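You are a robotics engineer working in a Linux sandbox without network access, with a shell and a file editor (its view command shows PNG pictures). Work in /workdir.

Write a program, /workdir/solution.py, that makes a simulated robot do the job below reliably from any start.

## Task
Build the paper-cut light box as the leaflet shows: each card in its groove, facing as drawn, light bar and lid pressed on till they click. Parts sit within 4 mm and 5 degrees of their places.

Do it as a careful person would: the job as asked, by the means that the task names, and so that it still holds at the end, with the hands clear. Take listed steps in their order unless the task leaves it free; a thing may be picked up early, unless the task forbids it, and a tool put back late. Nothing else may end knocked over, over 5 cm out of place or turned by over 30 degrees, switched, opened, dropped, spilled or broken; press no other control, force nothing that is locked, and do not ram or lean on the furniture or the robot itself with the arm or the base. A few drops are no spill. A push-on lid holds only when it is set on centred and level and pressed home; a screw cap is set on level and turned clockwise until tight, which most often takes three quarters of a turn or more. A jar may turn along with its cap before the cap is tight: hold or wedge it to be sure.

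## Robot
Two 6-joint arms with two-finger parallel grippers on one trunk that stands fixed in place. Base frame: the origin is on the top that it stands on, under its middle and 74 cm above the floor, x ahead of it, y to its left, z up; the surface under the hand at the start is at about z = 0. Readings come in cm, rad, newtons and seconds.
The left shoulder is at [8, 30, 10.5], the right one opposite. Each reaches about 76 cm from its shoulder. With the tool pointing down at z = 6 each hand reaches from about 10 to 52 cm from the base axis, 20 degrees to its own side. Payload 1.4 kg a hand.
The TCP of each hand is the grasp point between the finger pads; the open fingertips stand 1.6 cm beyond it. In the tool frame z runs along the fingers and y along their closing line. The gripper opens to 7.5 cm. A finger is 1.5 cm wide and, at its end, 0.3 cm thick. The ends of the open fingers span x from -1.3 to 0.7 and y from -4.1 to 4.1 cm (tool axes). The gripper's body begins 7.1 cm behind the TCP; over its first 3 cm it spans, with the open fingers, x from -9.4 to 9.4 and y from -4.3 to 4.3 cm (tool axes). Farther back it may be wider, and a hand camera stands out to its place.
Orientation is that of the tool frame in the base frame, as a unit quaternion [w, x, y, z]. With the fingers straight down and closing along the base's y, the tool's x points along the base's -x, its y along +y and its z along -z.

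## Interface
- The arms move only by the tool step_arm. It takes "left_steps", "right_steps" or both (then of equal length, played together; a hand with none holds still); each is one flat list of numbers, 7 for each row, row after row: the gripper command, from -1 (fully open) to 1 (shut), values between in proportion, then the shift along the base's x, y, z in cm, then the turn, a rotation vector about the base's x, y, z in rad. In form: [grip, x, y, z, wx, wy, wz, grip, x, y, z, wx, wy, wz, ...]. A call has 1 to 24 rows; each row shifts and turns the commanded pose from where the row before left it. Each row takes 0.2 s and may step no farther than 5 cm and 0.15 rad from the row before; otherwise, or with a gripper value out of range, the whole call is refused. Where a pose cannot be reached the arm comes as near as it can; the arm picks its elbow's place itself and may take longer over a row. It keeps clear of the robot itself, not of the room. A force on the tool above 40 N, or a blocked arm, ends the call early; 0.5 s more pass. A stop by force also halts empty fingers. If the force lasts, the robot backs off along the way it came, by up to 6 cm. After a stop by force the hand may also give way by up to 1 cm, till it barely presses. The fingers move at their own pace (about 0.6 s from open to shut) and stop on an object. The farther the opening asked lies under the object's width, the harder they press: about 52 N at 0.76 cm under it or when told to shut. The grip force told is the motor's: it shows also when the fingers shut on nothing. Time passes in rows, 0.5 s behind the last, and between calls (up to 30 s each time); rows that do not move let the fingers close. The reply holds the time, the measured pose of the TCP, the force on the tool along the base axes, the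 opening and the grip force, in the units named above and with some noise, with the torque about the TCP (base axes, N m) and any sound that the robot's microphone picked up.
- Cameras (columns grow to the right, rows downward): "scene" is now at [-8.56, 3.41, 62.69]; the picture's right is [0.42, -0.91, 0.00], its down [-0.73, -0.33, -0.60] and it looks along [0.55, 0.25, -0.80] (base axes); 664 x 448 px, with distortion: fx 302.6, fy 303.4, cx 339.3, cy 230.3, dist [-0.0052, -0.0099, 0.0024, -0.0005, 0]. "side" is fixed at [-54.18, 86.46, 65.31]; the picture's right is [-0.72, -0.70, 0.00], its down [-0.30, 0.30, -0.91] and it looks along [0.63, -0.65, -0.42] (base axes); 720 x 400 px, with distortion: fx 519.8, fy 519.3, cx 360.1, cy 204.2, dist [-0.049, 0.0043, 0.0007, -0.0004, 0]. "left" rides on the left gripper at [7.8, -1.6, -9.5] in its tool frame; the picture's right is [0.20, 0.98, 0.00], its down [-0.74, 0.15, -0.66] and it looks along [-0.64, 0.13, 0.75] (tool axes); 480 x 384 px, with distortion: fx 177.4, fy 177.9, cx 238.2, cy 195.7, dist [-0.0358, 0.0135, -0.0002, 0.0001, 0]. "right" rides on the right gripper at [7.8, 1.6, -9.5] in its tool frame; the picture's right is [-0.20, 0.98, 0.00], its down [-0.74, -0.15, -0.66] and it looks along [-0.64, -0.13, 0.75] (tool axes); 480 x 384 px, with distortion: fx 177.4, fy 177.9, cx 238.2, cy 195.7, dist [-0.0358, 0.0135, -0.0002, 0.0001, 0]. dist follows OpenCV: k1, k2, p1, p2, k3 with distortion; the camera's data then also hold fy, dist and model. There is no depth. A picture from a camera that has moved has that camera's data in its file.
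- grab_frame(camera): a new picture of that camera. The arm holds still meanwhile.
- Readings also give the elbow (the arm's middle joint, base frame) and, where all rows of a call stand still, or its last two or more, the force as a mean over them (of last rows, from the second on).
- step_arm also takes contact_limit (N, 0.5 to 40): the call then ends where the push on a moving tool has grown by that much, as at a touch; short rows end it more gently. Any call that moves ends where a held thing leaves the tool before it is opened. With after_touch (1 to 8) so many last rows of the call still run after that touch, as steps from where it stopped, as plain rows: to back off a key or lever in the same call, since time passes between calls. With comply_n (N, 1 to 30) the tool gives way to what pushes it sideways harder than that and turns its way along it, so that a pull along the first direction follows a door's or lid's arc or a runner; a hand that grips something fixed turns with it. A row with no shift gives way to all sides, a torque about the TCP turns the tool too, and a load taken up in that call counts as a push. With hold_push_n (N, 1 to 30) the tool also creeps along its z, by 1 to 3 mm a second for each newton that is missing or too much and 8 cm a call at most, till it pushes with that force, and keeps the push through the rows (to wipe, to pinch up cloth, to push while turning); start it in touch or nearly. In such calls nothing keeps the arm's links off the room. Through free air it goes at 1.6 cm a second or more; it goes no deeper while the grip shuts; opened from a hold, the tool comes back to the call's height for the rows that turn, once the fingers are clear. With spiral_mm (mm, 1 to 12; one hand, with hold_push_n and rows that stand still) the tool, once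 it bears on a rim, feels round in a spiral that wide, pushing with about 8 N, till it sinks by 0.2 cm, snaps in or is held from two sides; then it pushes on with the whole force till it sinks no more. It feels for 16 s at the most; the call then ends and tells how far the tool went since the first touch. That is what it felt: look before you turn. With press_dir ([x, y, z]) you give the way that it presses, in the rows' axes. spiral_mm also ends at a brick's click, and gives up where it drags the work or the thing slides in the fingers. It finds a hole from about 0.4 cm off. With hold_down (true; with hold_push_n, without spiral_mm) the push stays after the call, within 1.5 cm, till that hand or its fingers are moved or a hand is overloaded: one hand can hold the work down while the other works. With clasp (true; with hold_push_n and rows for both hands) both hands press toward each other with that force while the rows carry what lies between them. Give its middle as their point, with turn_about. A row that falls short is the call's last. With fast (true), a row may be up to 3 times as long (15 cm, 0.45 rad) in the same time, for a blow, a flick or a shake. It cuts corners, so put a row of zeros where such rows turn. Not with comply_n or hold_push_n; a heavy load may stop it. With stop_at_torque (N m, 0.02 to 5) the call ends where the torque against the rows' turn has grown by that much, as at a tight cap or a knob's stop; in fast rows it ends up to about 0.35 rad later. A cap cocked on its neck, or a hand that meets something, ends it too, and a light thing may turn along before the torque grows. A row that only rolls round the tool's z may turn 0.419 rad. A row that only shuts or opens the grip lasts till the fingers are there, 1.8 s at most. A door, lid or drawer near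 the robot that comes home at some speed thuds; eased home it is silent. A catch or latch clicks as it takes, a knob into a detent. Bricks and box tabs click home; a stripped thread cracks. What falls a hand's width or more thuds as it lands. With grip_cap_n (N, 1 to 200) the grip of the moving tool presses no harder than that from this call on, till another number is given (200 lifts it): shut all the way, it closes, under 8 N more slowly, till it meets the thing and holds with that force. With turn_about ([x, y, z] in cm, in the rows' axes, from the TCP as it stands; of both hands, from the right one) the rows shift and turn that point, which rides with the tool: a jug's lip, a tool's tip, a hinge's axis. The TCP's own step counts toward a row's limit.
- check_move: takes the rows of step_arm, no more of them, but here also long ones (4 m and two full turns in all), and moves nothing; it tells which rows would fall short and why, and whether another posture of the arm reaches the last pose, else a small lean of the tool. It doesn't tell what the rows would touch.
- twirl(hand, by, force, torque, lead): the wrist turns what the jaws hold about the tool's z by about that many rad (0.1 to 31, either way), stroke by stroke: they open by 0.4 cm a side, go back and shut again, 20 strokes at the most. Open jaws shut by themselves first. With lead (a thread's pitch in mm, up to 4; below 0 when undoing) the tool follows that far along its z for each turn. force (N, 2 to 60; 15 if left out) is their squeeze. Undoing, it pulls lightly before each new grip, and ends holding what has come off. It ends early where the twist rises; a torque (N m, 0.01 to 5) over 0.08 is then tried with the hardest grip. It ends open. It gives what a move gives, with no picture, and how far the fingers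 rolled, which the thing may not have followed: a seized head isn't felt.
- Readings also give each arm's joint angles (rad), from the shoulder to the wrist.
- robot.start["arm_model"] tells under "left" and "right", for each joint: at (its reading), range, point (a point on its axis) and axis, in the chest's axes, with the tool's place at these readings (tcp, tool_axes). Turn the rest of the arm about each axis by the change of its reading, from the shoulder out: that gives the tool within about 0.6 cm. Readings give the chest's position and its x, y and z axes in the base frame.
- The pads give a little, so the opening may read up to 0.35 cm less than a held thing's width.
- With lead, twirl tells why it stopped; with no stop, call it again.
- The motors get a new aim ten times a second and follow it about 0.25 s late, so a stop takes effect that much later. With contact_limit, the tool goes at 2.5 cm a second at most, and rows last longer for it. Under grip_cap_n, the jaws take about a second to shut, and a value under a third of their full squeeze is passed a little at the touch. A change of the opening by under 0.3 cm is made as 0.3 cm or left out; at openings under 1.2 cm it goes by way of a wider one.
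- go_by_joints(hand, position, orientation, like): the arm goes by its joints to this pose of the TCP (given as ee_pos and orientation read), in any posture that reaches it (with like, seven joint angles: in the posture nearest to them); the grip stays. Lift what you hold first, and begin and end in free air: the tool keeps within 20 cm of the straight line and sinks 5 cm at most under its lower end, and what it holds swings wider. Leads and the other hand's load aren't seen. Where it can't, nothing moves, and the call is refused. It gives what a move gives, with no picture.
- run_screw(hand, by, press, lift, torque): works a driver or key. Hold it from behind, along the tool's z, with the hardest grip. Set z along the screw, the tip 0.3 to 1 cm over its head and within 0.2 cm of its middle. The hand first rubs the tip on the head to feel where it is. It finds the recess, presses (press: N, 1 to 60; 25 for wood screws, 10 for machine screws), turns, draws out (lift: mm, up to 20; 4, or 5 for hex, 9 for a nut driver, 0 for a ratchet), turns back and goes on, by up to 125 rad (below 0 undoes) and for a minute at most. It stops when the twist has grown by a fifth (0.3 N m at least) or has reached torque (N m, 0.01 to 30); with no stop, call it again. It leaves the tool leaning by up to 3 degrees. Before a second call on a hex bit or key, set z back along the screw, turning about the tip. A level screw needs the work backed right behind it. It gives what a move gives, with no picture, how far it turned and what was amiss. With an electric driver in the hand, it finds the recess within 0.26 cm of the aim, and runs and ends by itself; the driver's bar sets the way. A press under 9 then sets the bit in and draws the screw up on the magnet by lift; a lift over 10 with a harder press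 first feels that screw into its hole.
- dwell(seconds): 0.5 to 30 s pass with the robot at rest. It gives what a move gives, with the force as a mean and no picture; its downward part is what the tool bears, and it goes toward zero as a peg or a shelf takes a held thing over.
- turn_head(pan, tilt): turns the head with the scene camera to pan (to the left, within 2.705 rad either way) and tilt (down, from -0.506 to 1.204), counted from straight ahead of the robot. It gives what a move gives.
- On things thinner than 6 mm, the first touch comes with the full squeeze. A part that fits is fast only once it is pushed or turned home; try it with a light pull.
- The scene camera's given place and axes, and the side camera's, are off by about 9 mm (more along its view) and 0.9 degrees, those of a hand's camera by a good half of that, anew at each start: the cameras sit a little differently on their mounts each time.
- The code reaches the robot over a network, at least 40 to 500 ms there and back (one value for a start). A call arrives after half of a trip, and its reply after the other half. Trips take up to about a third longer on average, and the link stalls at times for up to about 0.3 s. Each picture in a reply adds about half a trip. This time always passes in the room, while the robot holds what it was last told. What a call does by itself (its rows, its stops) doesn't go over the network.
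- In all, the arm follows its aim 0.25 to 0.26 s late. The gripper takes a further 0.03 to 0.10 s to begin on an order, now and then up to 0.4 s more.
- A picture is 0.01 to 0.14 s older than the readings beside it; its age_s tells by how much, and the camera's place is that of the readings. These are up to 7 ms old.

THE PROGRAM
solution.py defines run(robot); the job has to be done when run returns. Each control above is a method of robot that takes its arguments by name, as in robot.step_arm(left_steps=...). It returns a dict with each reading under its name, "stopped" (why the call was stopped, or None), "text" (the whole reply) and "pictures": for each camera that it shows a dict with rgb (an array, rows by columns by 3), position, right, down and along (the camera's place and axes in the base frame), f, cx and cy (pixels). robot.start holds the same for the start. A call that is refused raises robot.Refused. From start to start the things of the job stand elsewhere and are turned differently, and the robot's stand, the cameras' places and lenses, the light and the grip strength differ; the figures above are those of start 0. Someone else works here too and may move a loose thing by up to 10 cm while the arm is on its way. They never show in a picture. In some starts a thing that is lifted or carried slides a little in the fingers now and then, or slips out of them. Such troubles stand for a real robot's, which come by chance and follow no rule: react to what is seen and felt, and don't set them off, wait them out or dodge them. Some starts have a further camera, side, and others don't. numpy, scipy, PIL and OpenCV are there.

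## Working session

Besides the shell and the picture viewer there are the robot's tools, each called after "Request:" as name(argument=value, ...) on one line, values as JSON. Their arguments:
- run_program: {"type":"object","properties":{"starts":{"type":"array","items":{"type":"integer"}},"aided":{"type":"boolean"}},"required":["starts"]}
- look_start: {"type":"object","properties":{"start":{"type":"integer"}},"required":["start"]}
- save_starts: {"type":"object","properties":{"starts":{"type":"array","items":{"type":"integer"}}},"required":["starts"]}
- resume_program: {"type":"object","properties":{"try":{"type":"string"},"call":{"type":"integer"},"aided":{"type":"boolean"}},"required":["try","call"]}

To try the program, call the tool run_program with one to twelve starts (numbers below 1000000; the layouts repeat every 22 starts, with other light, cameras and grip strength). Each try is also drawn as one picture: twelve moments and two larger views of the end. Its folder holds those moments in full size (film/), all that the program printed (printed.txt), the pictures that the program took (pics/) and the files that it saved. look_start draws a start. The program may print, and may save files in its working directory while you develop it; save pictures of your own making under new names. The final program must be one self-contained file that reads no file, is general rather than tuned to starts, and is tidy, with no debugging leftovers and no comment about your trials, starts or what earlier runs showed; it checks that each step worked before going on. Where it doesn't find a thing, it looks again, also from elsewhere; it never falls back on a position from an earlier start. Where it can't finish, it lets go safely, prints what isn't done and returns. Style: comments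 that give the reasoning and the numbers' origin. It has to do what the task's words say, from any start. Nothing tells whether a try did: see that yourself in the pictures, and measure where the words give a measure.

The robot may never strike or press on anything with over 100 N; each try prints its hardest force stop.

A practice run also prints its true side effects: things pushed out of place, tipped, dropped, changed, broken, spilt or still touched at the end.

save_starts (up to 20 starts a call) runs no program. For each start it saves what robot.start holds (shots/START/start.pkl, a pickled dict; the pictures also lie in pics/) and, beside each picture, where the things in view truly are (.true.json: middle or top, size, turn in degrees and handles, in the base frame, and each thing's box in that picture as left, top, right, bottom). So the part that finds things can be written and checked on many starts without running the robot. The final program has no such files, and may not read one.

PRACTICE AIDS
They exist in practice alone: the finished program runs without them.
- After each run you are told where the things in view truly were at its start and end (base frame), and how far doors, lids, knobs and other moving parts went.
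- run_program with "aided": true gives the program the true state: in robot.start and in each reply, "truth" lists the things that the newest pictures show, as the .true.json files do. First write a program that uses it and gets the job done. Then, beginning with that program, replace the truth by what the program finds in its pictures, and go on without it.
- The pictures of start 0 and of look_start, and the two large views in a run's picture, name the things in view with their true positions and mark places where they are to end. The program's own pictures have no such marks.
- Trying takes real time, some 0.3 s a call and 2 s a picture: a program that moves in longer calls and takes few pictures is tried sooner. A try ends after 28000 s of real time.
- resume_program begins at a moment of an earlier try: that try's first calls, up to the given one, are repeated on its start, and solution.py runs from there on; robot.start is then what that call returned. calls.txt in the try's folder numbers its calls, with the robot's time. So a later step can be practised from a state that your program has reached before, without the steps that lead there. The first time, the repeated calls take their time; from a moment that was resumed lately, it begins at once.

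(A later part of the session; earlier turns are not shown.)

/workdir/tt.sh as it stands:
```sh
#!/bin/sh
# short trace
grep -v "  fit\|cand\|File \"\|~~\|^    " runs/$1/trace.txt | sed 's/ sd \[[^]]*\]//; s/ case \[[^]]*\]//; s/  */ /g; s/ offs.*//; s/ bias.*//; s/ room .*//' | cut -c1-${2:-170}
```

Request:
run_program(starts=[15,16,17,18,19,20,21,24,27,32,29,35])

```text
start 15: the program ran to its end; ended at 653 s after 448 calls; force stops 0; side effects: none; picture: runs/017_start15/film.png
truly, at the start (base frame, cm): scalloped mount middle [27.3, 33.5, 5.9], turned -90.0 degrees; grass layer middle [32.4, 33.5, 5.9], turned -90.0 degrees; owl layer middle [18.3, -7.5, 5.9], turned -90.0 degrees; tree layer middle [22.8, 33.5, 5.9], turned -90.0 degrees; fir layer middle [28.2, -7.5, 5.9], turned -90.0 degrees; hill layer middle [23.4, -7.5, 5.9], turned -90.0 degrees; sky layer middle [37.0, 33.5, 5.9], turned -90.0 degrees; battery light bar middle [18.5, 34.3, 1.7], turned -82.0 degrees; light box lid middle [39.1, -7.5, 2.4], turned -90.0 degrees; washi tape roll middle [42.9, -41.0, 1.7], turned -90.0 degrees; pink page frame middle [27.5, -29.5, 1.9], turned -90.0 degrees; light box leaflet middle [58.5, 16.0, 13.3], turned -91.0 degrees; sequin pot middle [42.9, -49.0, 2.0], turned -90.0 degrees; light box case middle [25.0, 13.0, 6.2], turned -90.0 degrees; teal cover front middle [26.9, -46.9, 3.3], turned to 12.0 degrees (shut 90.0, open 0.0); teal cover spine middle [26.9, -54.8, 1.9], turned to -0.0 degrees (shut 90.0, open 0.0)
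truly, at the end (base frame, cm): scalloped mount middle [19.2, 13.2, 6.3], turned -90.0 degrees; grass layer middle [20.6, 13.0, 6.3], turned -90.0 degrees; owl layer middle [21.9, 13.1, 6.3], turned -90.0 degrees; tree layer middle [23.1, 13.1, 6.3], turned -90.0 degrees; fir layer middle [24.4, 13.1, 6.3], turned -90.0 degrees; hill layer middle [25.8, 13.0, 6.3], turned -90.0 degrees; sky layer middle [27.1, 13.1, 6.3], turned -90.0 degrees; battery light bar middle [28.9, 13.0, 10.4], turned 90.0 degrees; light box lid middle [25.0, 13.0, 12.2], turned -90.0 degrees; pink page frame middle [27.5, -29.5, 1.9], turned -90.0 degrees; washi tape roll middle [42.9, -41.0, 1.7], turned -90.0 degrees; light box case middle [25.0, 13.0, 6.2], turned -90.0 degrees; teal cover front middle [26.9, -46.9, 3.3], turned to 12.0 degrees (shut 90.0, open 0.0); light box leaflet middle [58.5, 16.0, 13.3], turned -91.0 degrees; sequin pot middle [42.9, -49.0, 2.0], turned -90.0 degrees; teal cover spine middle [26.9, -54.8, 1.9], turned to -0.0 degrees (shut 90.0, open 0.0)
truly, parts that move: teal cover front turns from 90 (shut) to 0 (open) degrees: 12 at the start, 12 to 12 on the way, 12 at the end; teal cover spine turns from 90 (shut) to 0 (open) degrees: -0 at the start, -0 to -0 on the way, -0 at the end
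Trying again, as the left arm was stopped: stopped in row 10 (left hand): the held thing left the tool; the commanded pose is now the measured one.
Trying again, as the owl stays 1.0 cm off its way.
Trying again, as the lid is not where it was.
The light box is built.

start 16: the program ran to its end; ended at 740 s after 414 calls; force stops 0; side effects: none; picture: runs/017_start16/film.png
truly, at the start (base frame, cm): scalloped mount middle [27.3, 33.5, 5.9], turned -90.0 degrees; grass layer middle [32.4, 33.5, 5.9], turned -90.0 degrees; owl layer middle [18.3, -7.5, 5.9], turned -90.0 degrees; tree layer middle [22.8, 33.5, 5.9], turned -90.0 degrees; fir layer middle [28.2, -7.5, 5.9], turned -90.0 degrees; hill layer middle [23.4, -7.5, 5.9], turned -90.0 degrees; sky layer middle [37.0, 33.5, 5.9], turned -90.0 degrees; battery light bar middle [17.8, 32.9, 1.7], turned -84.0 degrees; light box lid middle [39.3, -6.1, 2.4], turned -90.0 degrees; washi tape roll middle [42.9, -41.0, 1.7], turned -90.0 degrees; pink page frame middle [27.5, -29.5, 1.9], turned -90.0 degrees; sequin pot middle [42.9, -49.0, 2.0], turned -90.0 degrees; light box case middle [25.0, 13.0, 6.2], turned -90.0 degrees; light box leaflet middle [59.1, 15.0, 13.3], turned -92.0 degrees; teal cover front middle [26.9, -46.9, 3.3], turned to 12.0 degrees (shut 90.0, open 0.0); teal cover spine middle [26.9, -54.8, 1.9], turned to -0.0 degrees (shut 90.0, open 0.0)
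truly, at the end (base frame, cm): scalloped mount middle [19.2, 13.1, 6.3], turned -90.0 degrees; grass layer middle [20.5, 13.1, 6.3], turned -90.0 degrees; owl layer middle [21.8, 13.1, 6.3], turned -90.0 degrees; tree layer middle [23.2, 13.0, 6.3], turned -90.0 degrees; fir layer middle [24.4, 13.0, 6.3], turned -90.0 degrees; hill layer middle [25.8, 13.0, 6.3], turned -90.0 degrees; sky layer middle [27.0, 13.1, 6.3], turned -90.0 degrees; battery light bar middle [28.9, 13.0, 10.4], turned 90.0 degrees; light box lid middle [25.0, 13.0, 12.2], turned -90.0 degrees; pink page frame middle [27.5, -29.5, 1.9], turned -90.0 degrees; washi tape roll middle [42.9, -41.0, 1.7], turned -90.0 degrees; teal cover front middle [26.9, -46.9, 3.3], turned to 12.0 degrees (shut 90.0, open 0.0); light box case middle [25.0, 13.0, 6.2], turned -90.0 degrees; sequin pot middle [42.9, -49.0, 2.0], turned -90.0 degrees; light box leaflet middle [59.1, 15.0, 13.3], turned -92.0 degrees; teal cover spine middle [26.9, -54.8, 1.9], turned to -0.0 degrees (shut 90.0, open 0.0)
truly, parts that move: teal cover front turns from 90 (shut) to 0 (open) degrees: 12 at the start, 12 to 12 on the way, 12 at the end; teal cover spine turns from 90 (shut) to 0 (open) degrees: -0 at the start, -0 to -0 on the way, -0 at the end
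The light box is built.

start 17: the program ran to its end; ended at 593 s after 413 calls; force stops 0; side effects: none; picture: runs/017_start17/film.png
truly, at the start (base frame, cm): scalloped mount middle [27.3, 33.5, 5.9], turned -90.0 degrees; grass layer middle [32.4, 33.5, 5.9], turned -90.0 degrees; owl layer middle [18.3, -7.5, 5.9], turned -90.0 degrees; tree layer middle [22.8, 33.5, 5.9], turned -90.0 degrees; fir layer middle [28.2, -7.5, 5.9], turned -90.0 degrees; hill layer middle [23.4, -7.5, 5.9], turned -90.0 degrees; sky layer middle [37.0, 33.5, 5.9], turned -90.0 degrees; battery light bar middle [17.4, 29.6, 1.7], turned -88.0 degrees; light box lid middle [37.9, -5.8, 2.4], turned -95.0 degrees; washi tape roll middle [42.9, -41.0, 1.7], turned -90.0 degrees; pink page frame middle [27.5, -29.5, 1.9], turned -90.0 degrees; sequin pot middle [42.9, -49.0, 2.0], turned -90.0 degrees; light box case middle [25.0, 13.0, 6.2], turned -90.0 degrees; teal cover front middle [26.9, -46.9, 3.3], turned to 12.0 degrees (shut 90.0, open 0.0); light box leaflet middle [58.4, 6.3, 13.3], turned -90.0 degrees; teal cover spine middle [26.9, -54.8, 1.9], turned to -0.0 degrees (shut 90.0, open 0.0)
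truly, at the end (base frame, cm): scalloped mount middle [19.3, 13.1, 6.3], turned -90.0 degrees; grass layer middle [20.6, 13.1, 6.3], turned -90.0 degrees; owl layer middle [21.8, 13.1, 6.3], turned -90.0 degrees; tree layer middle [23.1, 13.1, 6.3], turned -90.0 degrees; fir layer middle [24.4, 13.1, 6.3], turned -90.0 degrees; hill layer middle [25.7, 13.0, 6.3], turned -90.0 degrees; sky layer middle [27.1, 13.1, 6.3], turned -90.0 degrees; battery light bar middle [28.9, 13.0, 10.4], turned -90.0 degrees; light box lid middle [25.0, 13.0, 12.2], turned -90.0 degrees; pink page frame middle [27.5, -29.5, 1.9], turned -90.0 degrees; washi tape roll middle [42.9, -41.0, 1.7], turned -90.0 degrees; light box case middle [25.0, 13.0, 6.2], turned -90.0 degrees; teal cover front middle [26.9, -46.9, 3.3], turned to 12.0 degrees (shut 90.0, open 0.0); sequin pot middle [42.9, -49.0, 2.0], turned -90.0 degrees; teal cover spine middle [26.9, -54.8, 1.9], turned to -0.0 degrees (shut 90.0, open 0.0); light box leaflet middle [58.4, 6.3, 13.3], turned -90.0 degrees
truly, parts that move: teal cover front turns from 90 (shut) to 0 (open) degrees: 12 at the start, 12 to 12 on the way, 12 at the end; teal cover spine turns from 90 (shut) to 0 (open) degrees: -0 at the start, -0 to -0 on the way, -0 at the end
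The light box is built.

start 18: the program ran to its end; ended at 606 s after 413 calls; force stops 0; side effects: none; picture: runs/017_start18/film.png
truly, at the start (base frame, cm): scalloped mount middle [27.3, 33.5, 5.9], turned -90.0 degrees; grass layer middle [32.4, 33.5, 5.9], turned -90.0 degrees; owl layer middle [18.3, -7.5, 5.9], turned -90.0 degrees; tree layer middle [22.8, 33.5, 5.9], turned -90.0 degrees; fir layer middle [28.2, -7.5, 5.9], turned -90.0 degrees; hill layer middle [23.4, -7.5, 5.9], turned -90.0 degrees; sky layer middle [37.0, 33.5, 5.9], turned -90.0 degrees; battery light bar middle [16.8, 33.1, 1.7], turned 109.0 degrees; light box lid middle [37.6, -4.0, 2.4], turned -89.0 degrees; washi tape roll middle [42.9, -41.0, 1.7], turned -90.0 degrees; pink page frame middle [27.5, -29.5, 1.9], turned -90.0 degrees; light box case middle [25.0, 13.0, 6.2], turned -90.0 degrees; sequin pot middle [42.9, -49.0, 2.0], turned -90.0 degrees; light box leaflet middle [59.6, 16.5, 13.3], turned -89.0 degrees; teal cover front middle [26.9, -46.9, 3.3], turned to 12.0 degrees (shut 90.0, open 0.0); teal cover spine middle [26.9, -54.8, 1.9], turned to -0.0 degrees (shut 90.0, open 0.0)
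truly, at the end (base frame, cm): scalloped mount middle [19.3, 13.1, 6.3], turned -90.0 degrees; grass layer middle [20.5, 13.1, 6.3], turned -90.0 degrees; owl layer middle [21.8, 13.1, 6.3], turned -90.0 degrees; tree layer middle [23.1, 13.1, 6.3], turned -90.0 degrees; fir layer middle [24.4, 13.1, 6.3], turned -90.0 degrees; hill layer middle [25.7, 13.1, 6.3], turned -90.0 degrees; sky layer middle [27.1, 13.1, 6.3], turned -90.0 degrees; battery light bar middle [28.8, 13.0, 10.4], turned 90.0 degrees; light box lid middle [24.9, 13.0, 12.2], turned -90.0 degrees; pink page frame middle [27.5, -29.5, 1.9], turned -90.0 degrees; washi tape roll middle [42.9, -41.0, 1.7], turned -90.0 degrees; light box case middle [24.9, 13.0, 6.2], turned -90.0 degrees; teal cover front middle [26.9, -46.9, 3.3], turned to 12.0 degrees (shut 90.0, open 0.0); sequin pot middle [42.9, -49.0, 2.0], turned -90.0 degrees; light box leaflet middle [59.6, 16.5, 13.3], turned -89.0 degrees; teal cover spine middle [26.9, -54.8, 1.9], turned to -0.0 degrees (shut 90.0, open 0.0)
truly, parts that move: teal cover front turns from 90 (shut) to 0 (open) degrees: 12 at the start, 12 to 12 on the way, 12 at the end; teal cover spine turns from 90 (shut) to 0 (open) degrees: -0 at the start, -0 to -0 on the way, -0 at the end
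The light box is built.

start 19: the program ran to its end; ended at 683 s after 409 calls; force stops 0; side effects: none; picture: runs/017_start19/film.png
truly, at the start (base frame, cm): scalloped mount middle [27.3, 33.5, 5.9], turned -90.0 degrees; grass layer middle [32.4, 33.5, 5.9], turned -90.0 degrees; owl layer middle [18.3, -7.5, 5.9], turned -90.0 degrees; tree layer middle [22.8, 33.5, 5.9], turned -90.0 degrees; fir layer middle [28.2, -7.5, 5.9], turned -90.0 degrees; hill layer middle [23.4, -7.5, 5.9], turned -90.0 degrees; sky layer middle [37.0, 33.5, 5.9], turned -90.0 degrees; battery light bar middle [19.2, 33.7, 1.7], turned -82.0 degrees; light box lid middle [39.1, -7.5, 2.4], turned -90.0 degrees; washi tape roll middle [42.9, -41.0, 1.7], turned -90.0 degrees; pink page frame middle [27.5, -29.5, 1.9], turned -90.0 degrees; light box leaflet middle [59.4, 18.5, 13.3], turned -89.0 degrees; light box case middle [25.0, 13.0, 6.2], turned -90.0 degrees; sequin pot middle [42.9, -49.0, 2.0], turned -90.0 degrees; teal cover front middle [26.9, -46.9, 3.3], turned to 12.0 degrees (shut 90.0, open 0.0); teal cover spine middle [26.9, -54.8, 1.9], turned to -0.0 degrees (shut 90.0, open 0.0)
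truly, at the end (base frame, cm): scalloped mount middle [19.3, 12.9, 6.3], turned -90.0 degrees; grass layer middle [20.6, 13.0, 6.3], turned -90.0 degrees; owl layer middle [21.9, 12.9, 6.3], turned -90.0 degrees; tree layer middle [23.2, 13.0, 6.3], turned -90.0 degrees; fir layer middle [24.5, 13.1, 6.3], turned -90.0 degrees; hill layer middle [25.8, 12.9, 6.3], turned -90.0 degrees; sky layer middle [27.1, 13.1, 6.3], turned -90.0 degrees; battery light bar middle [28.9, 13.0, 10.4], turned 91.0 degrees; light box lid middle [25.0, 13.0, 12.2], turned -90.0 degrees; pink page frame middle [27.5, -29.5, 1.9], turned -90.0 degrees; washi tape roll middle [42.9, -41.0, 1.7], turned -90.0 degrees; light box case middle [25.0, 13.0, 6.2], turned -90.0 degrees; teal cover front middle [26.9, -46.9, 3.3], turned to 12.0 degrees (shut 90.0, open 0.0); light box leaflet middle [59.4, 18.5, 13.3], turned -89.0 degrees; sequin pot middle [42.9, -49.0, 2.0], turned -90.0 degrees; teal cover spine middle [26.9, -54.8, 1.9], turned to -0.0 degrees (shut 90.0, open 0.0)
truly, parts that move: teal cover front turns from 90 (shut) to 0 (open) degrees: 12 at the start, 12 to 12 on the way, 12 at the end; teal cover spine turns from 90 (shut) to 0 (open) degrees: -0 at the start, -0 to -0 on the way, -0 at the end
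The light box is built.

start 20: the program ran to its end; ended at 588 s after 384 calls; force stops 0; side effects: none; picture: runs/017_start20/film.png
truly, at the start (base frame, cm): scalloped mount middle [27.3, 33.5, 5.9], turned -90.0 degrees; grass layer middle [32.4, 33.5, 5.9], turned -90.0 degrees; owl layer middle [18.3, -7.5, 5.9], turned -90.0 degrees; tree layer middle [22.8, 33.5, 5.9], turned -90.0 degrees; fir layer middle [28.2, -7.5, 5.9], turned -90.0 degrees; hill layer middle [23.4, -7.5, 5.9], turned -90.0 degrees; sky layer middle [37.0, 33.5, 5.9], turned -90.0 degrees; battery light bar middle [19.7, 33.6, 1.7], turned -88.0 degrees; light box lid middle [39.3, -10.3, 2.4], turned -97.0 degrees; washi tape roll middle [42.9, -41.0, 1.7], turned -90.0 degrees; pink page frame middle [27.5, -29.5, 1.9], turned -90.0 degrees; sequin pot middle [42.9, -49.0, 2.0], turned -90.0 degrees; light box case middle [25.0, 13.0, 6.2], turned -90.0 degrees; teal cover front middle [26.9, -46.9, 3.3], turned to 12.0 degrees (shut 90.0, open 0.0); light box leaflet middle [58.6, 11.3, 13.3], turned -91.0 degrees; teal cover spine middle [26.9, -54.8, 1.9], turned to -0.0 degrees (shut 90.0, open 0.0)
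truly, at the end (base frame, cm): scalloped mount middle [27.3, 33.5, 5.9], turned -90.0 degrees; grass layer middle [32.4, 33.5, 5.9], turned -90.0 degrees; owl layer middle [21.8, 13.0, 6.3], turned -90.0 degrees; tree layer middle [23.2, 13.0, 6.3], turned -90.0 degrees; fir layer middle [24.5, 13.1, 6.3], turned -90.0 degrees; hill layer middle [25.7, 13.1, 6.3], turned -90.0 degrees; sky layer middle [27.1, 13.1, 6.3], turned -90.0 degrees; battery light bar middle [28.9, 13.0, 10.4], turned -89.0 degrees; light box lid middle [39.3, -10.3, 2.4], turned -97.0 degrees; pink page frame middle [27.5, -29.5, 1.9], turned -90.0 degrees; washi tape roll middle [42.9, -41.0, 1.7], turned -90.0 degrees; light box case middle [25.0, 13.0, 6.2], turned -90.0 degrees; teal cover front middle [26.9, -46.9, 3.3], turned to 12.0 degrees (shut 90.0, open 0.0); sequin pot middle [42.9, -49.0, 2.0], turned -90.0 degrees; light box leaflet middle [58.6, 11.3, 13.3], turned -91.0 degrees; teal cover spine middle [26.9, -54.8, 1.9], turned to -0.0 degrees (shut 90.0, open 0.0)
truly, parts that move: teal cover front turns from 90 (shut) to 0 (open) degrees: 12 at the start, 12 to 12 on the way, 12 at the end; teal cover spine turns from 90 (shut) to 0 (open) degrees: -0 at the start, -0 to -0 on the way, -0 at the end
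Trying again, as the hill is not where it was.
Trying again, as the hill is not where it was.
Trying again, as the grass is not where it was.
Trying again, as the grass is not where it was.
Trying again, as the grass is not where it was.
Trying again, as the grass is not where it was.
Trying again, as the grass is not where it was.
Not fitted: grass, mount, lid, as the grass is not where it was.

start 21: the program ran to its end; ended at 585 s after 427 calls; force stops 0; side effects: none; picture: runs/017_start21/film.png
truly, at the start (base frame, cm): scalloped mount middle [27.3, 33.5, 5.9], turned -90.0 degrees; grass layer middle [32.4, 33.5, 5.9], turned -90.0 degrees; owl layer middle [18.3, -7.5, 5.9], turned -90.0 degrees; tree layer middle [22.8, 33.5, 5.9], turned -90.0 degrees; fir layer middle [28.2, -7.5, 5.9], turned -90.0 degrees; hill layer middle [23.4, -7.5, 5.9], turned -90.0 degrees; sky layer middle [37.0, 33.5, 5.9], turned -90.0 degrees; battery light bar middle [41.5, 23.5, 1.7], turned 97.0 degrees; light box lid middle [38.7, -5.2, 2.4], turned -87.0 degrees; washi tape roll middle [42.9, -41.0, 1.7], turned -90.0 degrees; pink page frame middle [27.5, -29.5, 1.9], turned -90.0 degrees; sequin pot middle [42.9, -49.0, 2.0], turned -90.0 degrees; light box case middle [25.0, 13.0, 6.2], turned -90.0 degrees; teal cover front middle [26.9, -46.9, 3.3], turned to 12.0 degrees (shut 90.0, open 0.0); light box leaflet middle [58.6, 13.0, 13.3], turned -90.0 degrees; teal cover spine middle [26.9, -54.8, 1.9], turned to -0.0 degrees (shut 90.0, open 0.0)
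truly, at the end (base frame, cm): scalloped mount middle [19.2, 13.1, 6.3], turned -90.0 degrees; grass layer middle [20.5, 13.1, 6.3], turned -90.0 degrees; owl layer middle [21.8, 13.0, 6.3], turned -90.0 degrees; tree layer middle [23.1, 13.1, 6.3], turned -90.0 degrees; fir layer middle [24.4, 13.0, 6.3], turned -90.0 degrees; hill layer middle [25.7, 13.0, 6.3], turned -90.0 degrees; sky layer middle [27.0, 13.1, 6.3], turned -90.0 degrees; battery light bar middle [28.8, 13.1, 10.4], turned 90.0 degrees; light box lid middle [24.9, 13.1, 12.2], turned -90.0 degrees; pink page frame middle [27.5, -29.5, 1.9], turned -90.0 degrees; washi tape roll middle [42.9, -41.0, 1.7], turned -90.0 degrees; light box case middle [24.9, 13.1, 6.2], turned -90.0 degrees; teal cover front middle [26.9, -46.9, 3.3], turned to 12.0 degrees (shut 90.0, open 0.0); sequin pot middle [42.9, -49.0, 2.0], turned -90.0 degrees; light box leaflet middle [58.6, 13.0, 13.3], turned -90.0 degrees; teal cover spine middle [26.9, -54.8, 1.9], turned to -0.0 degrees (shut 90.0, open 0.0)
truly, parts that move: teal cover front turns from 90 (shut) to 0 (open) degrees: 12 at the start, 12 to 12 on the way, 12 at the end; teal cover spine turns from 90 (shut) to 0 (open) degrees: -0 at the start, -0 to -0 on the way, -0 at the end
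Trying again, as the tree stays 0.5 cm off its way.
The light box is built.

start 24: the program ran to its end; ended at 154 s after 41 calls; force stops 0; side effects: none; picture: runs/017_start24/film.png
truly, at the start (base frame, cm): scalloped mount middle [27.3, 28.5, 5.9], turned -90.0 degrees; grass layer middle [32.4, 28.5, 5.9], turned -90.0 degrees; owl layer middle [18.3, -12.5, 5.9], turned -90.0 degrees; tree layer middle [22.8, 28.5, 5.9], turned -90.0 degrees; fir layer middle [28.2, -12.5, 5.9], turned -90.0 degrees; hill layer middle [23.4, -12.5, 5.9], turned -90.0 degrees; sky layer middle [37.0, 28.5, 5.9], turned -90.0 degrees; battery light bar middle [16.6, 26.8, 1.7], turned 93.0 degrees; light box lid middle [39.2, -10.4, 2.4], turned -89.0 degrees; pink page frame middle [27.5, -34.5, 1.9], turned -90.0 degrees; washi tape roll middle [42.9, -46.0, 1.7], turned -90.0 degrees; light box case middle [25.0, 8.0, 6.2], turned -90.0 degrees; sequin pot middle [42.9, -54.0, 2.0], turned -90.0 degrees; teal cover front middle [26.9, -51.9, 3.3], turned to 12.0 degrees (shut 90.0, open 0.0); light box leaflet middle [59.1, 6.7, 13.3], turned -89.0 degrees; teal cover spine middle [26.9, -59.8, 1.9], turned to -0.0 degrees (shut 90.0, open 0.0)
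truly, at the end (base frame, cm): scalloped mount middle [27.3, 28.5, 5.9], turned -90.0 degrees; grass layer middle [32.4, 28.5, 5.9], turned -90.0 degrees; owl layer middle [18.3, -12.5, 5.9], turned -90.0 degrees; tree layer middle [22.8, 28.5, 5.9], turned -90.0 degrees; fir layer middle [28.2, -12.5, 5.9], turned -90.0 degrees; hill layer middle [23.4, -12.5, 5.9], turned -90.0 degrees; sky layer middle [37.0, 28.5, 5.9], turned -90.0 degrees; battery light bar middle [16.6, 26.8, 1.7], turned 93.0 degrees; light box lid middle [39.2, -10.4, 2.4], turned -89.0 degrees; pink page frame middle [27.5, -34.5, 1.9], turned -90.0 degrees; washi tape roll middle [42.9, -46.0, 1.7], turned -90.0 degrees; teal cover front middle [26.9, -51.9, 3.3], turned to 12.0 degrees (shut 90.0, open 0.0); light box case middle [25.0, 8.0, 6.2], turned -90.0 degrees; sequin pot middle [42.9, -54.0, 2.0], turned -90.0 degrees; light box leaflet middle [59.1, 6.7, 13.3], turned -89.0 degrees; teal cover spine middle [26.9, -59.8, 1.9], turned to -0.0 degrees (shut 90.0, open 0.0)
truly, parts that move: teal cover front turns from 90 (shut) to 0 (open) degrees: 12 at the start, 12 to 12 on the way, 12 at the end; teal cover spine turns from 90 (shut) to 0 (open) degrees: -0 at the start, -0 to -0 on the way, -0 at the end
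Trying again, as the right arm was stopped: it fell short.
Trying again, as there is no free way for the arm.
Trying again, as there is no free way for the arm.
Trying again, as there is no free way for the arm.
Not fitted: bar, sky, hill, fir, tree, owl, grass, mount, lid, as the left arm was stopped: it fell short.

start 27: the program ran to its end; ended at 592 s after 391 calls; force stops 0; side effects: none; picture: runs/017_start27/film.png
truly, at the start (base frame, cm): scalloped mount middle [27.3, 33.5, 5.9], turned -90.0 degrees; grass layer middle [32.4, 33.5, 5.9], turned -90.0 degrees; owl layer middle [18.3, -7.5, 5.9], turned -90.0 degrees; tree layer middle [22.8, 33.5, 5.9], turned -90.0 degrees; fir layer middle [28.2, -7.5, 5.9], turned -90.0 degrees; hill layer middle [23.4, -7.5, 5.9], turned -90.0 degrees; sky layer middle [37.0, 33.5, 5.9], turned -90.0 degrees; battery light bar middle [45.0, 34.1, 1.7], turned 76.0 degrees; light box lid middle [37.5, -5.6, 2.4], turned -90.0 degrees; washi tape roll middle [42.9, -41.0, 1.7], turned -90.0 degrees; pink page frame middle [27.5, -29.5, 1.9], turned -90.0 degrees; light box case middle [25.0, 13.0, 6.2], turned -90.0 degrees; sequin pot middle [42.9, -49.0, 2.0], turned -90.0 degrees; teal cover front middle [26.9, -46.9, 3.3], turned to 12.0 degrees (shut 90.0, open 0.0); light box leaflet middle [59.2, 14.2, 13.3], turned -89.0 degrees; teal cover spine middle [26.9, -54.8, 1.9], turned to -0.0 degrees (shut 90.0, open 0.0)
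truly, at the end (base frame, cm): scalloped mount middle [19.3, 13.1, 6.3], turned -90.0 degrees; grass layer middle [20.5, 13.1, 6.3], turned -90.0 degrees; owl layer middle [21.8, 12.9, 6.3], turned -90.0 degrees; tree layer middle [23.1, 13.1, 6.3], turned -90.0 degrees; fir layer middle [24.4, 13.1, 6.3], turned -90.0 degrees; hill layer middle [25.7, 13.1, 6.3], turned -90.0 degrees; sky layer middle [27.0, 13.1, 6.3], turned -90.0 degrees; battery light bar middle [28.8, 13.0, 10.4], turned -90.0 degrees; light box lid middle [24.9, 13.0, 12.2], turned -90.0 degrees; pink page frame middle [27.5, -29.5, 1.9], turned -90.0 degrees; washi tape roll middle [42.9, -41.0, 1.7], turned -90.0 degrees; light box case middle [24.9, 13.0, 6.2], turned -90.0 degrees; teal cover front middle [26.9, -46.9, 3.3], turned to 12.0 degrees (shut 90.0, open 0.0); sequin pot middle [42.9, -49.0, 2.0], turned -90.0 degrees; light box leaflet middle [59.2, 14.2, 13.3], turned -89.0 degrees; teal cover spine middle [26.9, -54.8, 1.9], turned to -0.0 degrees (shut 90.0, open 0.0)
truly, parts that move: teal cover front turns from 90 (shut) to 0 (open) degrees: 12 at the start, 12 to 12 on the way, 12 at the end; teal cover spine turns from 90 (shut) to 0 (open) degrees: -0 at the start, -0 to -0 on the way, -0 at the end
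The light box is built.

start 32: the program ran to its end; ended at 515 s after 376 calls; force stops 0; side effects: none; picture: runs/017_start32/film.png
truly, at the start (base frame, cm): scalloped mount middle [27.3, 33.5, 5.9], turned -90.0 degrees; grass layer middle [32.4, 33.5, 5.9], turned -90.0 degrees; owl layer middle [18.3, -7.5, 5.9], turned -90.0 degrees; tree layer middle [22.8, 33.5, 5.9], turned -90.0 degrees; fir layer middle [28.2, -7.5, 5.9], turned -90.0 degrees; hill layer middle [23.4, -7.5, 5.9], turned -90.0 degrees; sky layer middle [37.0, 33.5, 5.9], turned -90.0 degrees; battery light bar middle [38.3, 15.0, 1.7], turned -85.0 degrees; light box lid middle [39.1, -7.5, 2.4], turned -90.0 degrees; washi tape roll middle [42.9, -41.0, 1.7], turned -90.0 degrees; pink page frame middle [27.5, -29.5, 1.9], turned -90.0 degrees; light box leaflet middle [59.4, 17.6, 13.3], turned -90.0 degrees; sequin pot middle [42.9, -49.0, 2.0], turned -90.0 degrees; light box case middle [25.0, 13.0, 6.2], turned -90.0 degrees; teal cover front middle [26.9, -46.9, 3.3], turned to 12.0 degrees (shut 90.0, open 0.0); teal cover spine middle [26.9, -54.8, 1.9], turned to -0.0 degrees (shut 90.0, open 0.0)
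truly, at the end (base frame, cm): scalloped mount middle [19.3, 13.0, 6.3], turned -90.0 degrees; grass layer middle [20.6, 12.9, 6.3], turned -90.0 degrees; owl layer middle [21.8, 13.0, 6.3], turned -90.0 degrees; tree layer middle [23.1, 12.9, 6.3], turned -90.0 degrees; fir layer middle [24.5, 13.0, 6.3], turned -90.0 degrees; hill layer middle [25.8, 13.0, 6.3], turned -90.0 degrees; sky layer middle [27.1, 12.9, 6.3], turned -90.0 degrees; battery light bar middle [28.8, 13.0, 10.4], turned -90.0 degrees; light box lid middle [24.9, 13.0, 12.2], turned -90.0 degrees; pink page frame middle [27.5, -29.5, 1.9], turned -90.0 degrees; washi tape roll middle [42.9, -41.0, 1.7], turned -90.0 degrees; light box case middle [24.9, 13.0, 6.2], turned -90.0 degrees; teal cover front middle [26.9, -46.9, 3.3], turned to 12.0 degrees (shut 90.0, open 0.0); sequin pot middle [42.9, -49.0, 2.0], turned -90.0 degrees; light box leaflet middle [59.4, 17.6, 13.3], turned -90.0 degrees; teal cover spine middle [26.9, -54.8, 1.9], turned to -0.0 degrees (shut 90.0, open 0.0)
truly, parts that move: teal cover front turns from 90 (shut) to 0 (open) degrees: 12 at the start, 12 to 12 on the way, 12 at the end; teal cover spine turns from 90 (shut) to 0 (open) degrees: -0 at the start, -0 to -0 on the way, -0 at the end
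The light box is built.

start 29: the program ran to its end; ended at 789 s after 411 calls; force stops 0; side effects: none; picture: runs/017_start29/film.png
truly, at the start (base frame, cm): scalloped mount middle [27.3, 28.5, 5.9], turned -90.0 degrees; grass layer middle [32.4, 28.5, 5.9], turned -90.0 degrees; owl layer middle [18.3, -12.5, 5.9], turned -90.0 degrees; tree layer middle [22.8, 28.5, 5.9], turned -90.0 degrees; fir layer middle [28.2, -12.5, 5.9], turned -90.0 degrees; hill layer middle [23.4, -12.5, 5.9], turned -90.0 degrees; sky layer middle [37.0, 28.5, 5.9], turned -90.0 degrees; battery light bar middle [41.2, 17.5, 1.7], turned -85.0 degrees; light box lid middle [37.6, -10.9, 2.4], turned -87.0 degrees; pink page frame middle [27.5, -34.5, 1.9], turned -90.0 degrees; washi tape roll middle [42.9, -46.0, 1.7], turned -90.0 degrees; light box case middle [25.0, 8.0, 6.2], turned -90.0 degrees; sequin pot middle [42.9, -54.0, 2.0], turned -90.0 degrees; teal cover front middle [26.9, -51.9, 3.3], turned to 12.0 degrees (shut 90.0, open 0.0); light box leaflet middle [59.4, 7.1, 13.3], turned -90.0 degrees; teal cover spine middle [26.9, -59.8, 1.9], turned to -0.0 degrees (shut 90.0, open 0.0)
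truly, at the end (base frame, cm): scalloped mount middle [19.3, 8.2, 6.3], turned -90.0 degrees; grass layer middle [20.6, 8.0, 6.3], turned -90.0 degrees; owl layer middle [21.8, 8.0, 6.3], turned -90.0 degrees; tree layer middle [23.2, 8.1, 6.3], turned -90.0 degrees; fir layer middle [24.5, 8.1, 6.3], turned -90.0 degrees; hill layer middle [25.8, 8.0, 6.3], turned -90.0 degrees; sky layer middle [27.0, 8.1, 6.3], turned -90.0 degrees; battery light bar middle [28.9, 8.0, 10.4], turned -90.0 degrees; light box lid middle [25.0, 8.0, 12.2], turned -90.0 degrees; pink page frame middle [27.5, -34.5, 1.9], turned -90.0 degrees; washi tape roll middle [42.9, -46.0, 1.7], turned -90.0 degrees; light box case middle [25.0, 8.0, 6.2], turned -90.0 degrees; teal cover front middle [26.9, -51.9, 3.3], turned to 12.0 degrees (shut 90.0, open 0.0); sequin pot middle [42.9, -54.0, 2.0], turned -90.0 degrees; light box leaflet middle [59.4, 7.1, 13.3], turned -90.0 degrees; teal cover spine middle [26.9, -59.8, 1.9], turned to -0.0 degrees (shut 90.0, open 0.0)
truly, parts that move: teal cover front turns from 90 (shut) to 0 (open) degrees: 12 at the start, 12 to 12 on the way, 12 at the end; teal cover spine turns from 90 (shut) to 0 (open) degrees: -0 at the start, -0 to -0 on the way, -0 at the end
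Trying again, as the fir stays 0.9 cm off its way.
The light box is built.

start 35: the program ran to its end; ended at 530 s after 401 calls; force stops 0; side effects: none; picture: runs/017_start35/film.png
truly, at the start (base frame, cm): scalloped mount middle [27.3, 33.5, 5.9], turned -90.0 degrees; grass layer middle [32.4, 33.5, 5.9], turned -90.0 degrees; owl layer middle [18.3, -7.5, 5.9], turned -90.0 degrees; tree layer middle [22.8, 33.5, 5.9], turned -90.0 degrees; fir layer middle [28.2, -7.5, 5.9], turned -90.0 degrees; hill layer middle [23.4, -7.5, 5.9], turned -90.0 degrees; sky layer middle [37.0, 33.5, 5.9], turned -90.0 degrees; battery light bar middle [38.9, 17.2, 1.7], turned 62.0 degrees; light box lid middle [37.7, -5.7, 2.4], turned -93.0 degrees; washi tape roll middle [42.9, -41.0, 1.7], turned -90.0 degrees; pink page frame middle [27.5, -29.5, 1.9], turned -90.0 degrees; light box leaflet middle [58.7, 16.2, 13.3], turned -90.0 degrees; sequin pot middle [42.9, -49.0, 2.0], turned -90.0 degrees; light box case middle [25.0, 13.0, 6.2], turned -90.0 degrees; teal cover front middle [26.9, -46.9, 3.3], turned to 12.0 degrees (shut 90.0, open 0.0); teal cover spine middle [26.9, -54.8, 1.9], turned to -0.0 degrees (shut 90.0, open 0.0)
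truly, at the end (base frame, cm): scalloped mount middle [19.3, 13.1, 6.3], turned -90.0 degrees; grass layer middle [20.5, 13.1, 6.3], turned -90.0 degrees; owl layer middle [21.8, 12.9, 6.3], turned -90.0 degrees; tree layer middle [23.2, 13.1, 6.3], turned -90.0 degrees; fir layer middle [24.4, 12.9, 6.3], turned -90.0 degrees; hill layer middle [25.8, 13.0, 6.3], turned -90.0 degrees; sky layer middle [27.0, 13.1, 6.3], turned -90.0 degrees; battery light bar middle [28.9, 13.0, 10.4], turned -90.0 degrees; light box lid middle [25.0, 13.0, 12.2], turned -90.0 degrees; pink page frame middle [27.5, -29.5, 1.9], turned -90.0 degrees; washi tape roll middle [42.9, -41.0, 1.7], turned -90.0 degrees; light box case middle [25.0, 13.0, 6.2], turned -90.0 degrees; teal cover front middle [26.9, -46.9, 3.3], turned to 12.0 degrees (shut 90.0, open 0.0); sequin pot middle [42.9, -49.0, 2.0], turned -90.0 degrees; light box leaflet middle [58.7, 16.2, 13.3], turned -90.0 degrees; teal cover spine middle [26.9, -54.8, 1.9], turned to -0.0 degrees (shut 90.0, open 0.0)
truly, parts that move: teal cover front turns from 90 (shut) to 0 (open) degrees: 12 at the start, 12 to 12 on the way, 12 at the end; teal cover spine turns from 90 (shut) to 0 (open) degrees: -0 at the start, -0 to -0 on the way, -0 at the end
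Trying again, as the owl stays 1.0 cm off its way.
The light box is built.
```

```bash
cd /workdir; ./tt.sh 017_start24 420 | head -40; grep "fit\|cand" runs/017_start24/trace.txt | sed 's/  */ /g' | cut -c1-120 | head -50
```

```text
[17 60s] == grip bar right yaw 85 tilt 29 y 0.0 lean 5 worth 11.4
[20 78s] !! ['right hand out of reach, approached as far as the arm can: row 11 (row 11: the arm would meet the other arm; short by 0.8 cm and 0.017 rad)']
[20 78s] TROUBLE the right arm was stopped: it fell short
[24 88s] == grip bar right yaw 85 tilt 29 y 0.0 lean 5 worth 11.4
[25 92s] TROUBLE there is no free way for the arm
[27 100s] == grip bar right yaw 85 tilt 29 y 0.0 lean 5 worth 11.4
[28 104s] TROUBLE there is no free way for the arm
[30 113s] == grip bar right yaw 85 tilt 29 y 0.0 lean 5 worth 11.3
[31 116s] TROUBLE there is no free way for the arm
[33 125s] == grip bar right yaw 85 tilt 29 y 0.0 lean 5 worth 11.3
[36 142s] !! ['right hand out of reach, approached as far as the arm can: row 7 (row 7: the arm would meet the other arm; short by 1.5 cm and 0.052 rad)']
[37 142s] grasp miss [ 1.61 0.32 4.4 -3.21 -0.3 1.16]
[38 144s] !! ['right hand out of reach, approached as far as the arm can: row 2 (row 2: the arm would meet the other arm; short by 0.7 cm and 0.017 rad)']
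[38 144s] TROUBLE the right arm was stopped: it fell short
[39 145s] !! ['left hand out of reach, approached as far as the arm can: row 1 (row 1: the arm would meet the other arm; short by 0.5 cm and 0.017 rad)']
[41 154s] cpu 76.24676874299999
[6 9s] cand case [23.5 8.75] 0.63 0.73
[6 9s] fit scene case 0.73 797 [ 0.32 -0.39 -0.37 0.22 0.87 -0.39] 
[6 9s] cand lid [38.2 -9.91] 1.00 0.83
[6 9s] cand lid [40.6 -9.61] 0.89 0.82
[6 9s] cand lid [38.95 -9.46] 0.69 0.59
[6 9s] cand lid [ 42.1 -10.81] 0.59 0.37
[6 9s] cand lid [ 38.8 -10.66] 0.66 0.59
[6 9s] cand lid [41.65 -8.86] 0.56 0.58
[6 9s] fit scene lid 0.83 308 [-0.05 0.02 -0.01 0. 0.01 -1.9 ] 
[6 9s] cand sky [36.1 28.79] 0.89 0.67
[6 9s] cand sky [38.65 30.44] 0.56 0.38
[6 9s] cand sky [39.85 27.59] 0.56 0.27
[6 9s] fit scene sky 0.67 162 [-0. 0.16 -0.04 -0.01 -1.67 -1.63] 
[6 9s] cand hill [ 22.75 -12.19] 0.98 0.75
[6 9s] cand hill [ 24.1 -12.34] 0.58 0.74
[6 9s] fit scene hill 0.75 219 [-0.18 0.09 0.03 -0.06 0.77 -2.93] 
[6 9s] cand fir [ 27.7 -12.05] 0.91 0.68
[6 9s] fit scene fir 0.68 206 [-0.45 0.01 -0. -0. 1.42 -1.23] 
[6 9s] cand tree [22. 29.05] 1.00 0.68
[6 9s] cand tree [16.6 25.6] 0.56 0.18
[6 9s] cand tree [17.8 27.4] 0.58 0.23
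[6 9s] cand tree [19.9 28.75] 0.57 0.19
[6 9s] fit scene tree 0.68 211 [-0.16 -0.08 -0.05 -0.08 1.91 0.4 ] 
[6 9s] cand owl [ 17.8 -11.74] 0.84 0.73
[6 9s] fit scene owl 0.73 251 [-0.1 -0.34 -0.02 0.05 -2.02 0.3 ] 
[6 9s] cand grass [31.75 29.26] 0.90 0.66
[6 9s] fit scene grass 0.66 245 [-0.35 -0.24 -0.04 -0.08 2.71 3.01] 
[6 9s] cand mount [26.65 28.98] 0.91 0.68
[6 9s] fit scene mount 0.68 130 [ 0.28 0.2 -0. 0.01 -1.83 -1.21] 
[6 9s] cand bar [15.7 27.16] 1.00 0.65
[6 9s] cand bar [16.45 19.66] 0.63 0.35
[6 9s] cand bar [16.6 30.91] 0.58 0.28
[6 9s] cand bar [14.8 30.31] 0.58 0.30
[6 9s] fit scene bar 0.65 115 [ 0.09 0.23 -0. -0. 0.01 1.13] 
[8 41s] fit left case 0.82 640 [ 0.88 -1.52 0.73 -1.89 0.63 1.23] 
[10 44s] fit left case 0.83 667 [-0.06 -0.11 0.16 -0.32 -0.04 0.14] 
[13 52s] fit right case 0.86 658 [ 0.52 1.84 1.83 4.45 0.88 -1.65] 
[15 55s] fit right case 0.87 657 [-0.28 0.17 -0. 0.07 0.03 0.18] 
[17 60s] fit scene case 0.73 766 [-0.04 0. 0.03 0.04 0.13 0.02] 
[17 60s] fit scene bar 0.66 119 [ 0. 0. -0. -0.01 0.01 0.1 ] 
[24 88s] fit scene case 0.74 764 [-0.02 0. 0.01 0.02 0.07 0.01] 
[24 88s] fit scene bar 0.67 119 [ 0. 0. -0. -0.01 0.01 0.04] 
[27 100s] fit scene case 0.74 770 [-0.01 0. 0.01 0.02 0.05 0.01] 
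[27 100s] fit scene bar 0.67 119 [ 0. 0. -0. -0.01 0. 0.03] 
[30 113s] fit scene case 0.74 770 [-0.01 0. 0. 0.01 0.03 0. ] 
[30 113s] fit scene bar 0.66 118 [ 0. 0. -0. -0. 0. 0.01] 
[33 125s] fit scene case 0.74 775 [-0.01 0. 0. 0.01 0.02 0. ] 
[33 125s] fit scene bar 0.66 118 [ 0. 0. -0. -0. 0. 0.] 
[37 142s] fit right bar 0.69 132 [-0.33 0.31 0.1 0.62 0.14 0.07] 
[37 142s] fit right case 0.13 24 [-0.02 -0.08 0.16 -0.29 -0.05 -0.03] 
```

```bash
cd /workdir && grep -n "grass\|hill" runs/017_start20/trace.txt | grep -v "held" | sed 's/  */ /g' | cut -c1-140 | grep -v "^[0-9]*:\[1[5-9][0-9]" | head -70
```

```text
13:[6 9s] cand hill [23.5 -6.72] 1.00 0.74
14:[6 9s] cand hill [24.7 -6.42] 0.59 0.64
15:[6 9s] cand hill [22. -6.57] 0.60 0.33
16:[6 9s] fit scene hill 0.74 219 [-0.06 0.24 -0.01 -0.06 0.97 0.06] 
24:[6 9s] cand grass [32.5 34.62] 0.91 0.65
25:[6 9s] fit scene grass 0.65 245 [-0.26 -0. -0.04 -0.09 2.06 1.96] 
224:[140 217s] fit scene hill 0.69 172 [-0.01 -0. -0. -0.02 0.1 0.06] 
225:[140 217s] == grip hill left yaw -90 tilt 24 y -0.5 lean 0 worth 11.4 room 0.6176299212507556 offs [-0.03 0.54 -0.4 1.71 0.62 1.27]
226:[143 224s] fit left hill 0.44 207 [-0.19 -0.26 0.21 -0.46 0.27 -0.18] 
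228:[145 225s] fit left hill 0.45 211 [ 0.09 0.03 -0.03 0.04 0.04 0.12] 
230:[147 227s] fit left hill 0.41 217 [ 0.01 -0.09 0.1 -0.19 -0.06 -0.01] 
231:[147 227s] cand hill [23.8 -7.35] 0.67 0.41
232:[147 227s] TROUBLE the hill is not where it was
234:[149 234s] cand hill [23.65 -6.9 ] 1.00 0.61
235:[149 234s] cand hill [22.3 -6.9] 0.60 0.61
236:[149 234s] fit scene hill 0.61 172 [-0.28 0.21 -0. -0.04 1.21 1.34] 
237:[149 234s] == grip hill left yaw -90 tilt 24 y 0.0 lean 0 worth 11.4 room 0.6239391664194369 offs [-0.04 0.6 -0.36 1.72 0.66 1.25]
577:[355 492s] fit scene grass 0.66 196 [ 0.06 -0. -0.01 -0. -0.5 -0.07] 
578:[355 492s] == grip grass left yaw -90 tilt 24 y 0.0 lean 0 worth 11.4 room 0.1650897696891902 offs [-0.08 0.42 -0.32 1.78 0.63 1.27]
579:[358 500s] fit left grass 0.39 241 [-0.35 -0.12 -0.13 -0.03 0.67 -0.09] 
580:[358 500s] cand grass [32.2 34. ] 0.68 0.40
581:[358 500s] cand grass [29.35 33.55] 0.57 0.16
582:[358 500s] cand grass [29.2 45.55] 0.56 0.31
583:[358 500s] TROUBLE the grass is not where it was
585:[360 507s] cand grass [32.35 34.3 ] 0.92 0.68
586:[360 507s] fit scene grass 0.68 197 [-0.06 -0.03 -0. 0.05 0.05 1.32] 
587:[360 507s] == grip grass left yaw -90 tilt 24 y 0.0 lean 0 worth 11.4 room 0.16440390426080764 offs [-0.07 0.42 -0.33 1.78 0.63 1.27]
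588:[363 516s] fit left grass 0.41 240 [-0.45 -0.13 -0.22 -0.14 1.84 0.19] 
589:[363 516s] cand grass [32.2 34. ] 0.64 0.43
590:[363 516s] cand grass [29.8 33.7] 0.60 0.20
591:[363 516s] TROUBLE the grass is not where it was
593:[365 522s] cand grass [32.35 34.3 ] 0.92 0.68
594:[365 522s] fit scene grass 0.68 197 [-0.04 -0.02 -0. 0.05 0.03 1.28] 
595:[365 522s] == grip grass left yaw -90 tilt 24 y 0.0 lean 0 worth 11.4 room 0.16415827733878485 offs [-0.06 0.42 -0.33 1.78 0.63 1.27]
596:[368 532s] fit left grass 0.39 241 [-0.49 -0.11 -0.22 -0.14 1.89 0.32] 
597:[368 532s] cand grass [32.2 34.15] 0.62 0.40
598:[368 532s] cand grass [29.95 33.4 ] 0.59 0.20
599:[368 532s] TROUBLE the grass is not where it was
601:[370 539s] cand grass [32.5 34.31] 0.92 0.68
602:[370 539s] fit scene grass 0.68 197 [-0.22 -0.06 -0.01 0.05 0.22 -0.04] 
603:[370 539s] == grip grass left yaw -90 tilt 24 y 0.0 lean 0 worth 11.4 room 0.16553450681765702 offs [-0.06 0.42 -0.33 1.78 0.63 1.27]
604:[373 548s] fit left grass 0.39 242 [-0.42 -0.11 -0.24 -0.1 1.63 0.05] 
605:[373 548s] cand grass [32.2 33.56] 0.59 0.41
606:[373 548s] cand grass [29.95 33.41] 0.58 0.19
607:[373 548s] cand grass [29.8 46.01] 0.55 0.31
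608:[373 548s] TROUBLE the grass is not where it was
610:[375 556s] cand grass [32.5 34.31] 0.92 0.68
611:[375 556s] fit scene grass 0.68 197 [-0.19 -0.04 -0.01 0.05 0.15 -0.11] 
612:[375 556s] == grip grass left yaw -90 tilt 24 y 0.0 lean 0 worth 11.4 room 0.16489687231956318 offs [-0.05 0.42 -0.33 1.78 0.64 1.27]
613:[378 565s] fit left grass 0.40 242 [-0.48 -0.01 -0.02 -0.02 1.66 0.27] 
614:[378 565s] cand grass [32.2 34.16] 0.64 0.42
615:[378 565s] cand grass [29.95 33.41] 0.58 0.20
616:[378 565s] TROUBLE the grass is not where it was
618:[380 572s] cand grass [32.5 34.31] 0.92 0.68
619:[380 572s] fit scene grass 0.68 197 [-0.17 -0.04 -0.01 0.05 0.1 -0.13] 
620:[380 572s] == grip grass left yaw -90 tilt 24 y 0.0 lean 0 worth 11.4 room 0.1649401464472402 offs [-0.05 0.42 -0.33 1.78 0.64 1.27]
621:[383 581s] fit left grass 0.40 240 [-0.47 -0.18 -0.02 -0.19 1.68 0.11] 
622:[383 581s] cand grass [32.35 33.86] 0.63 0.42
623:[383 581s] cand grass [29.65 46.01] 0.57 0.33
624:[383 581s] cand grass [29.95 34.01] 0.58 0.21
625:[383 581s] TROUBLE the grass is not where it was
```

```bash
cd /workdir && python3 show.py 017 2 640 20:358 20:358r 20:147 20:147r
```

```text
(no output)
```

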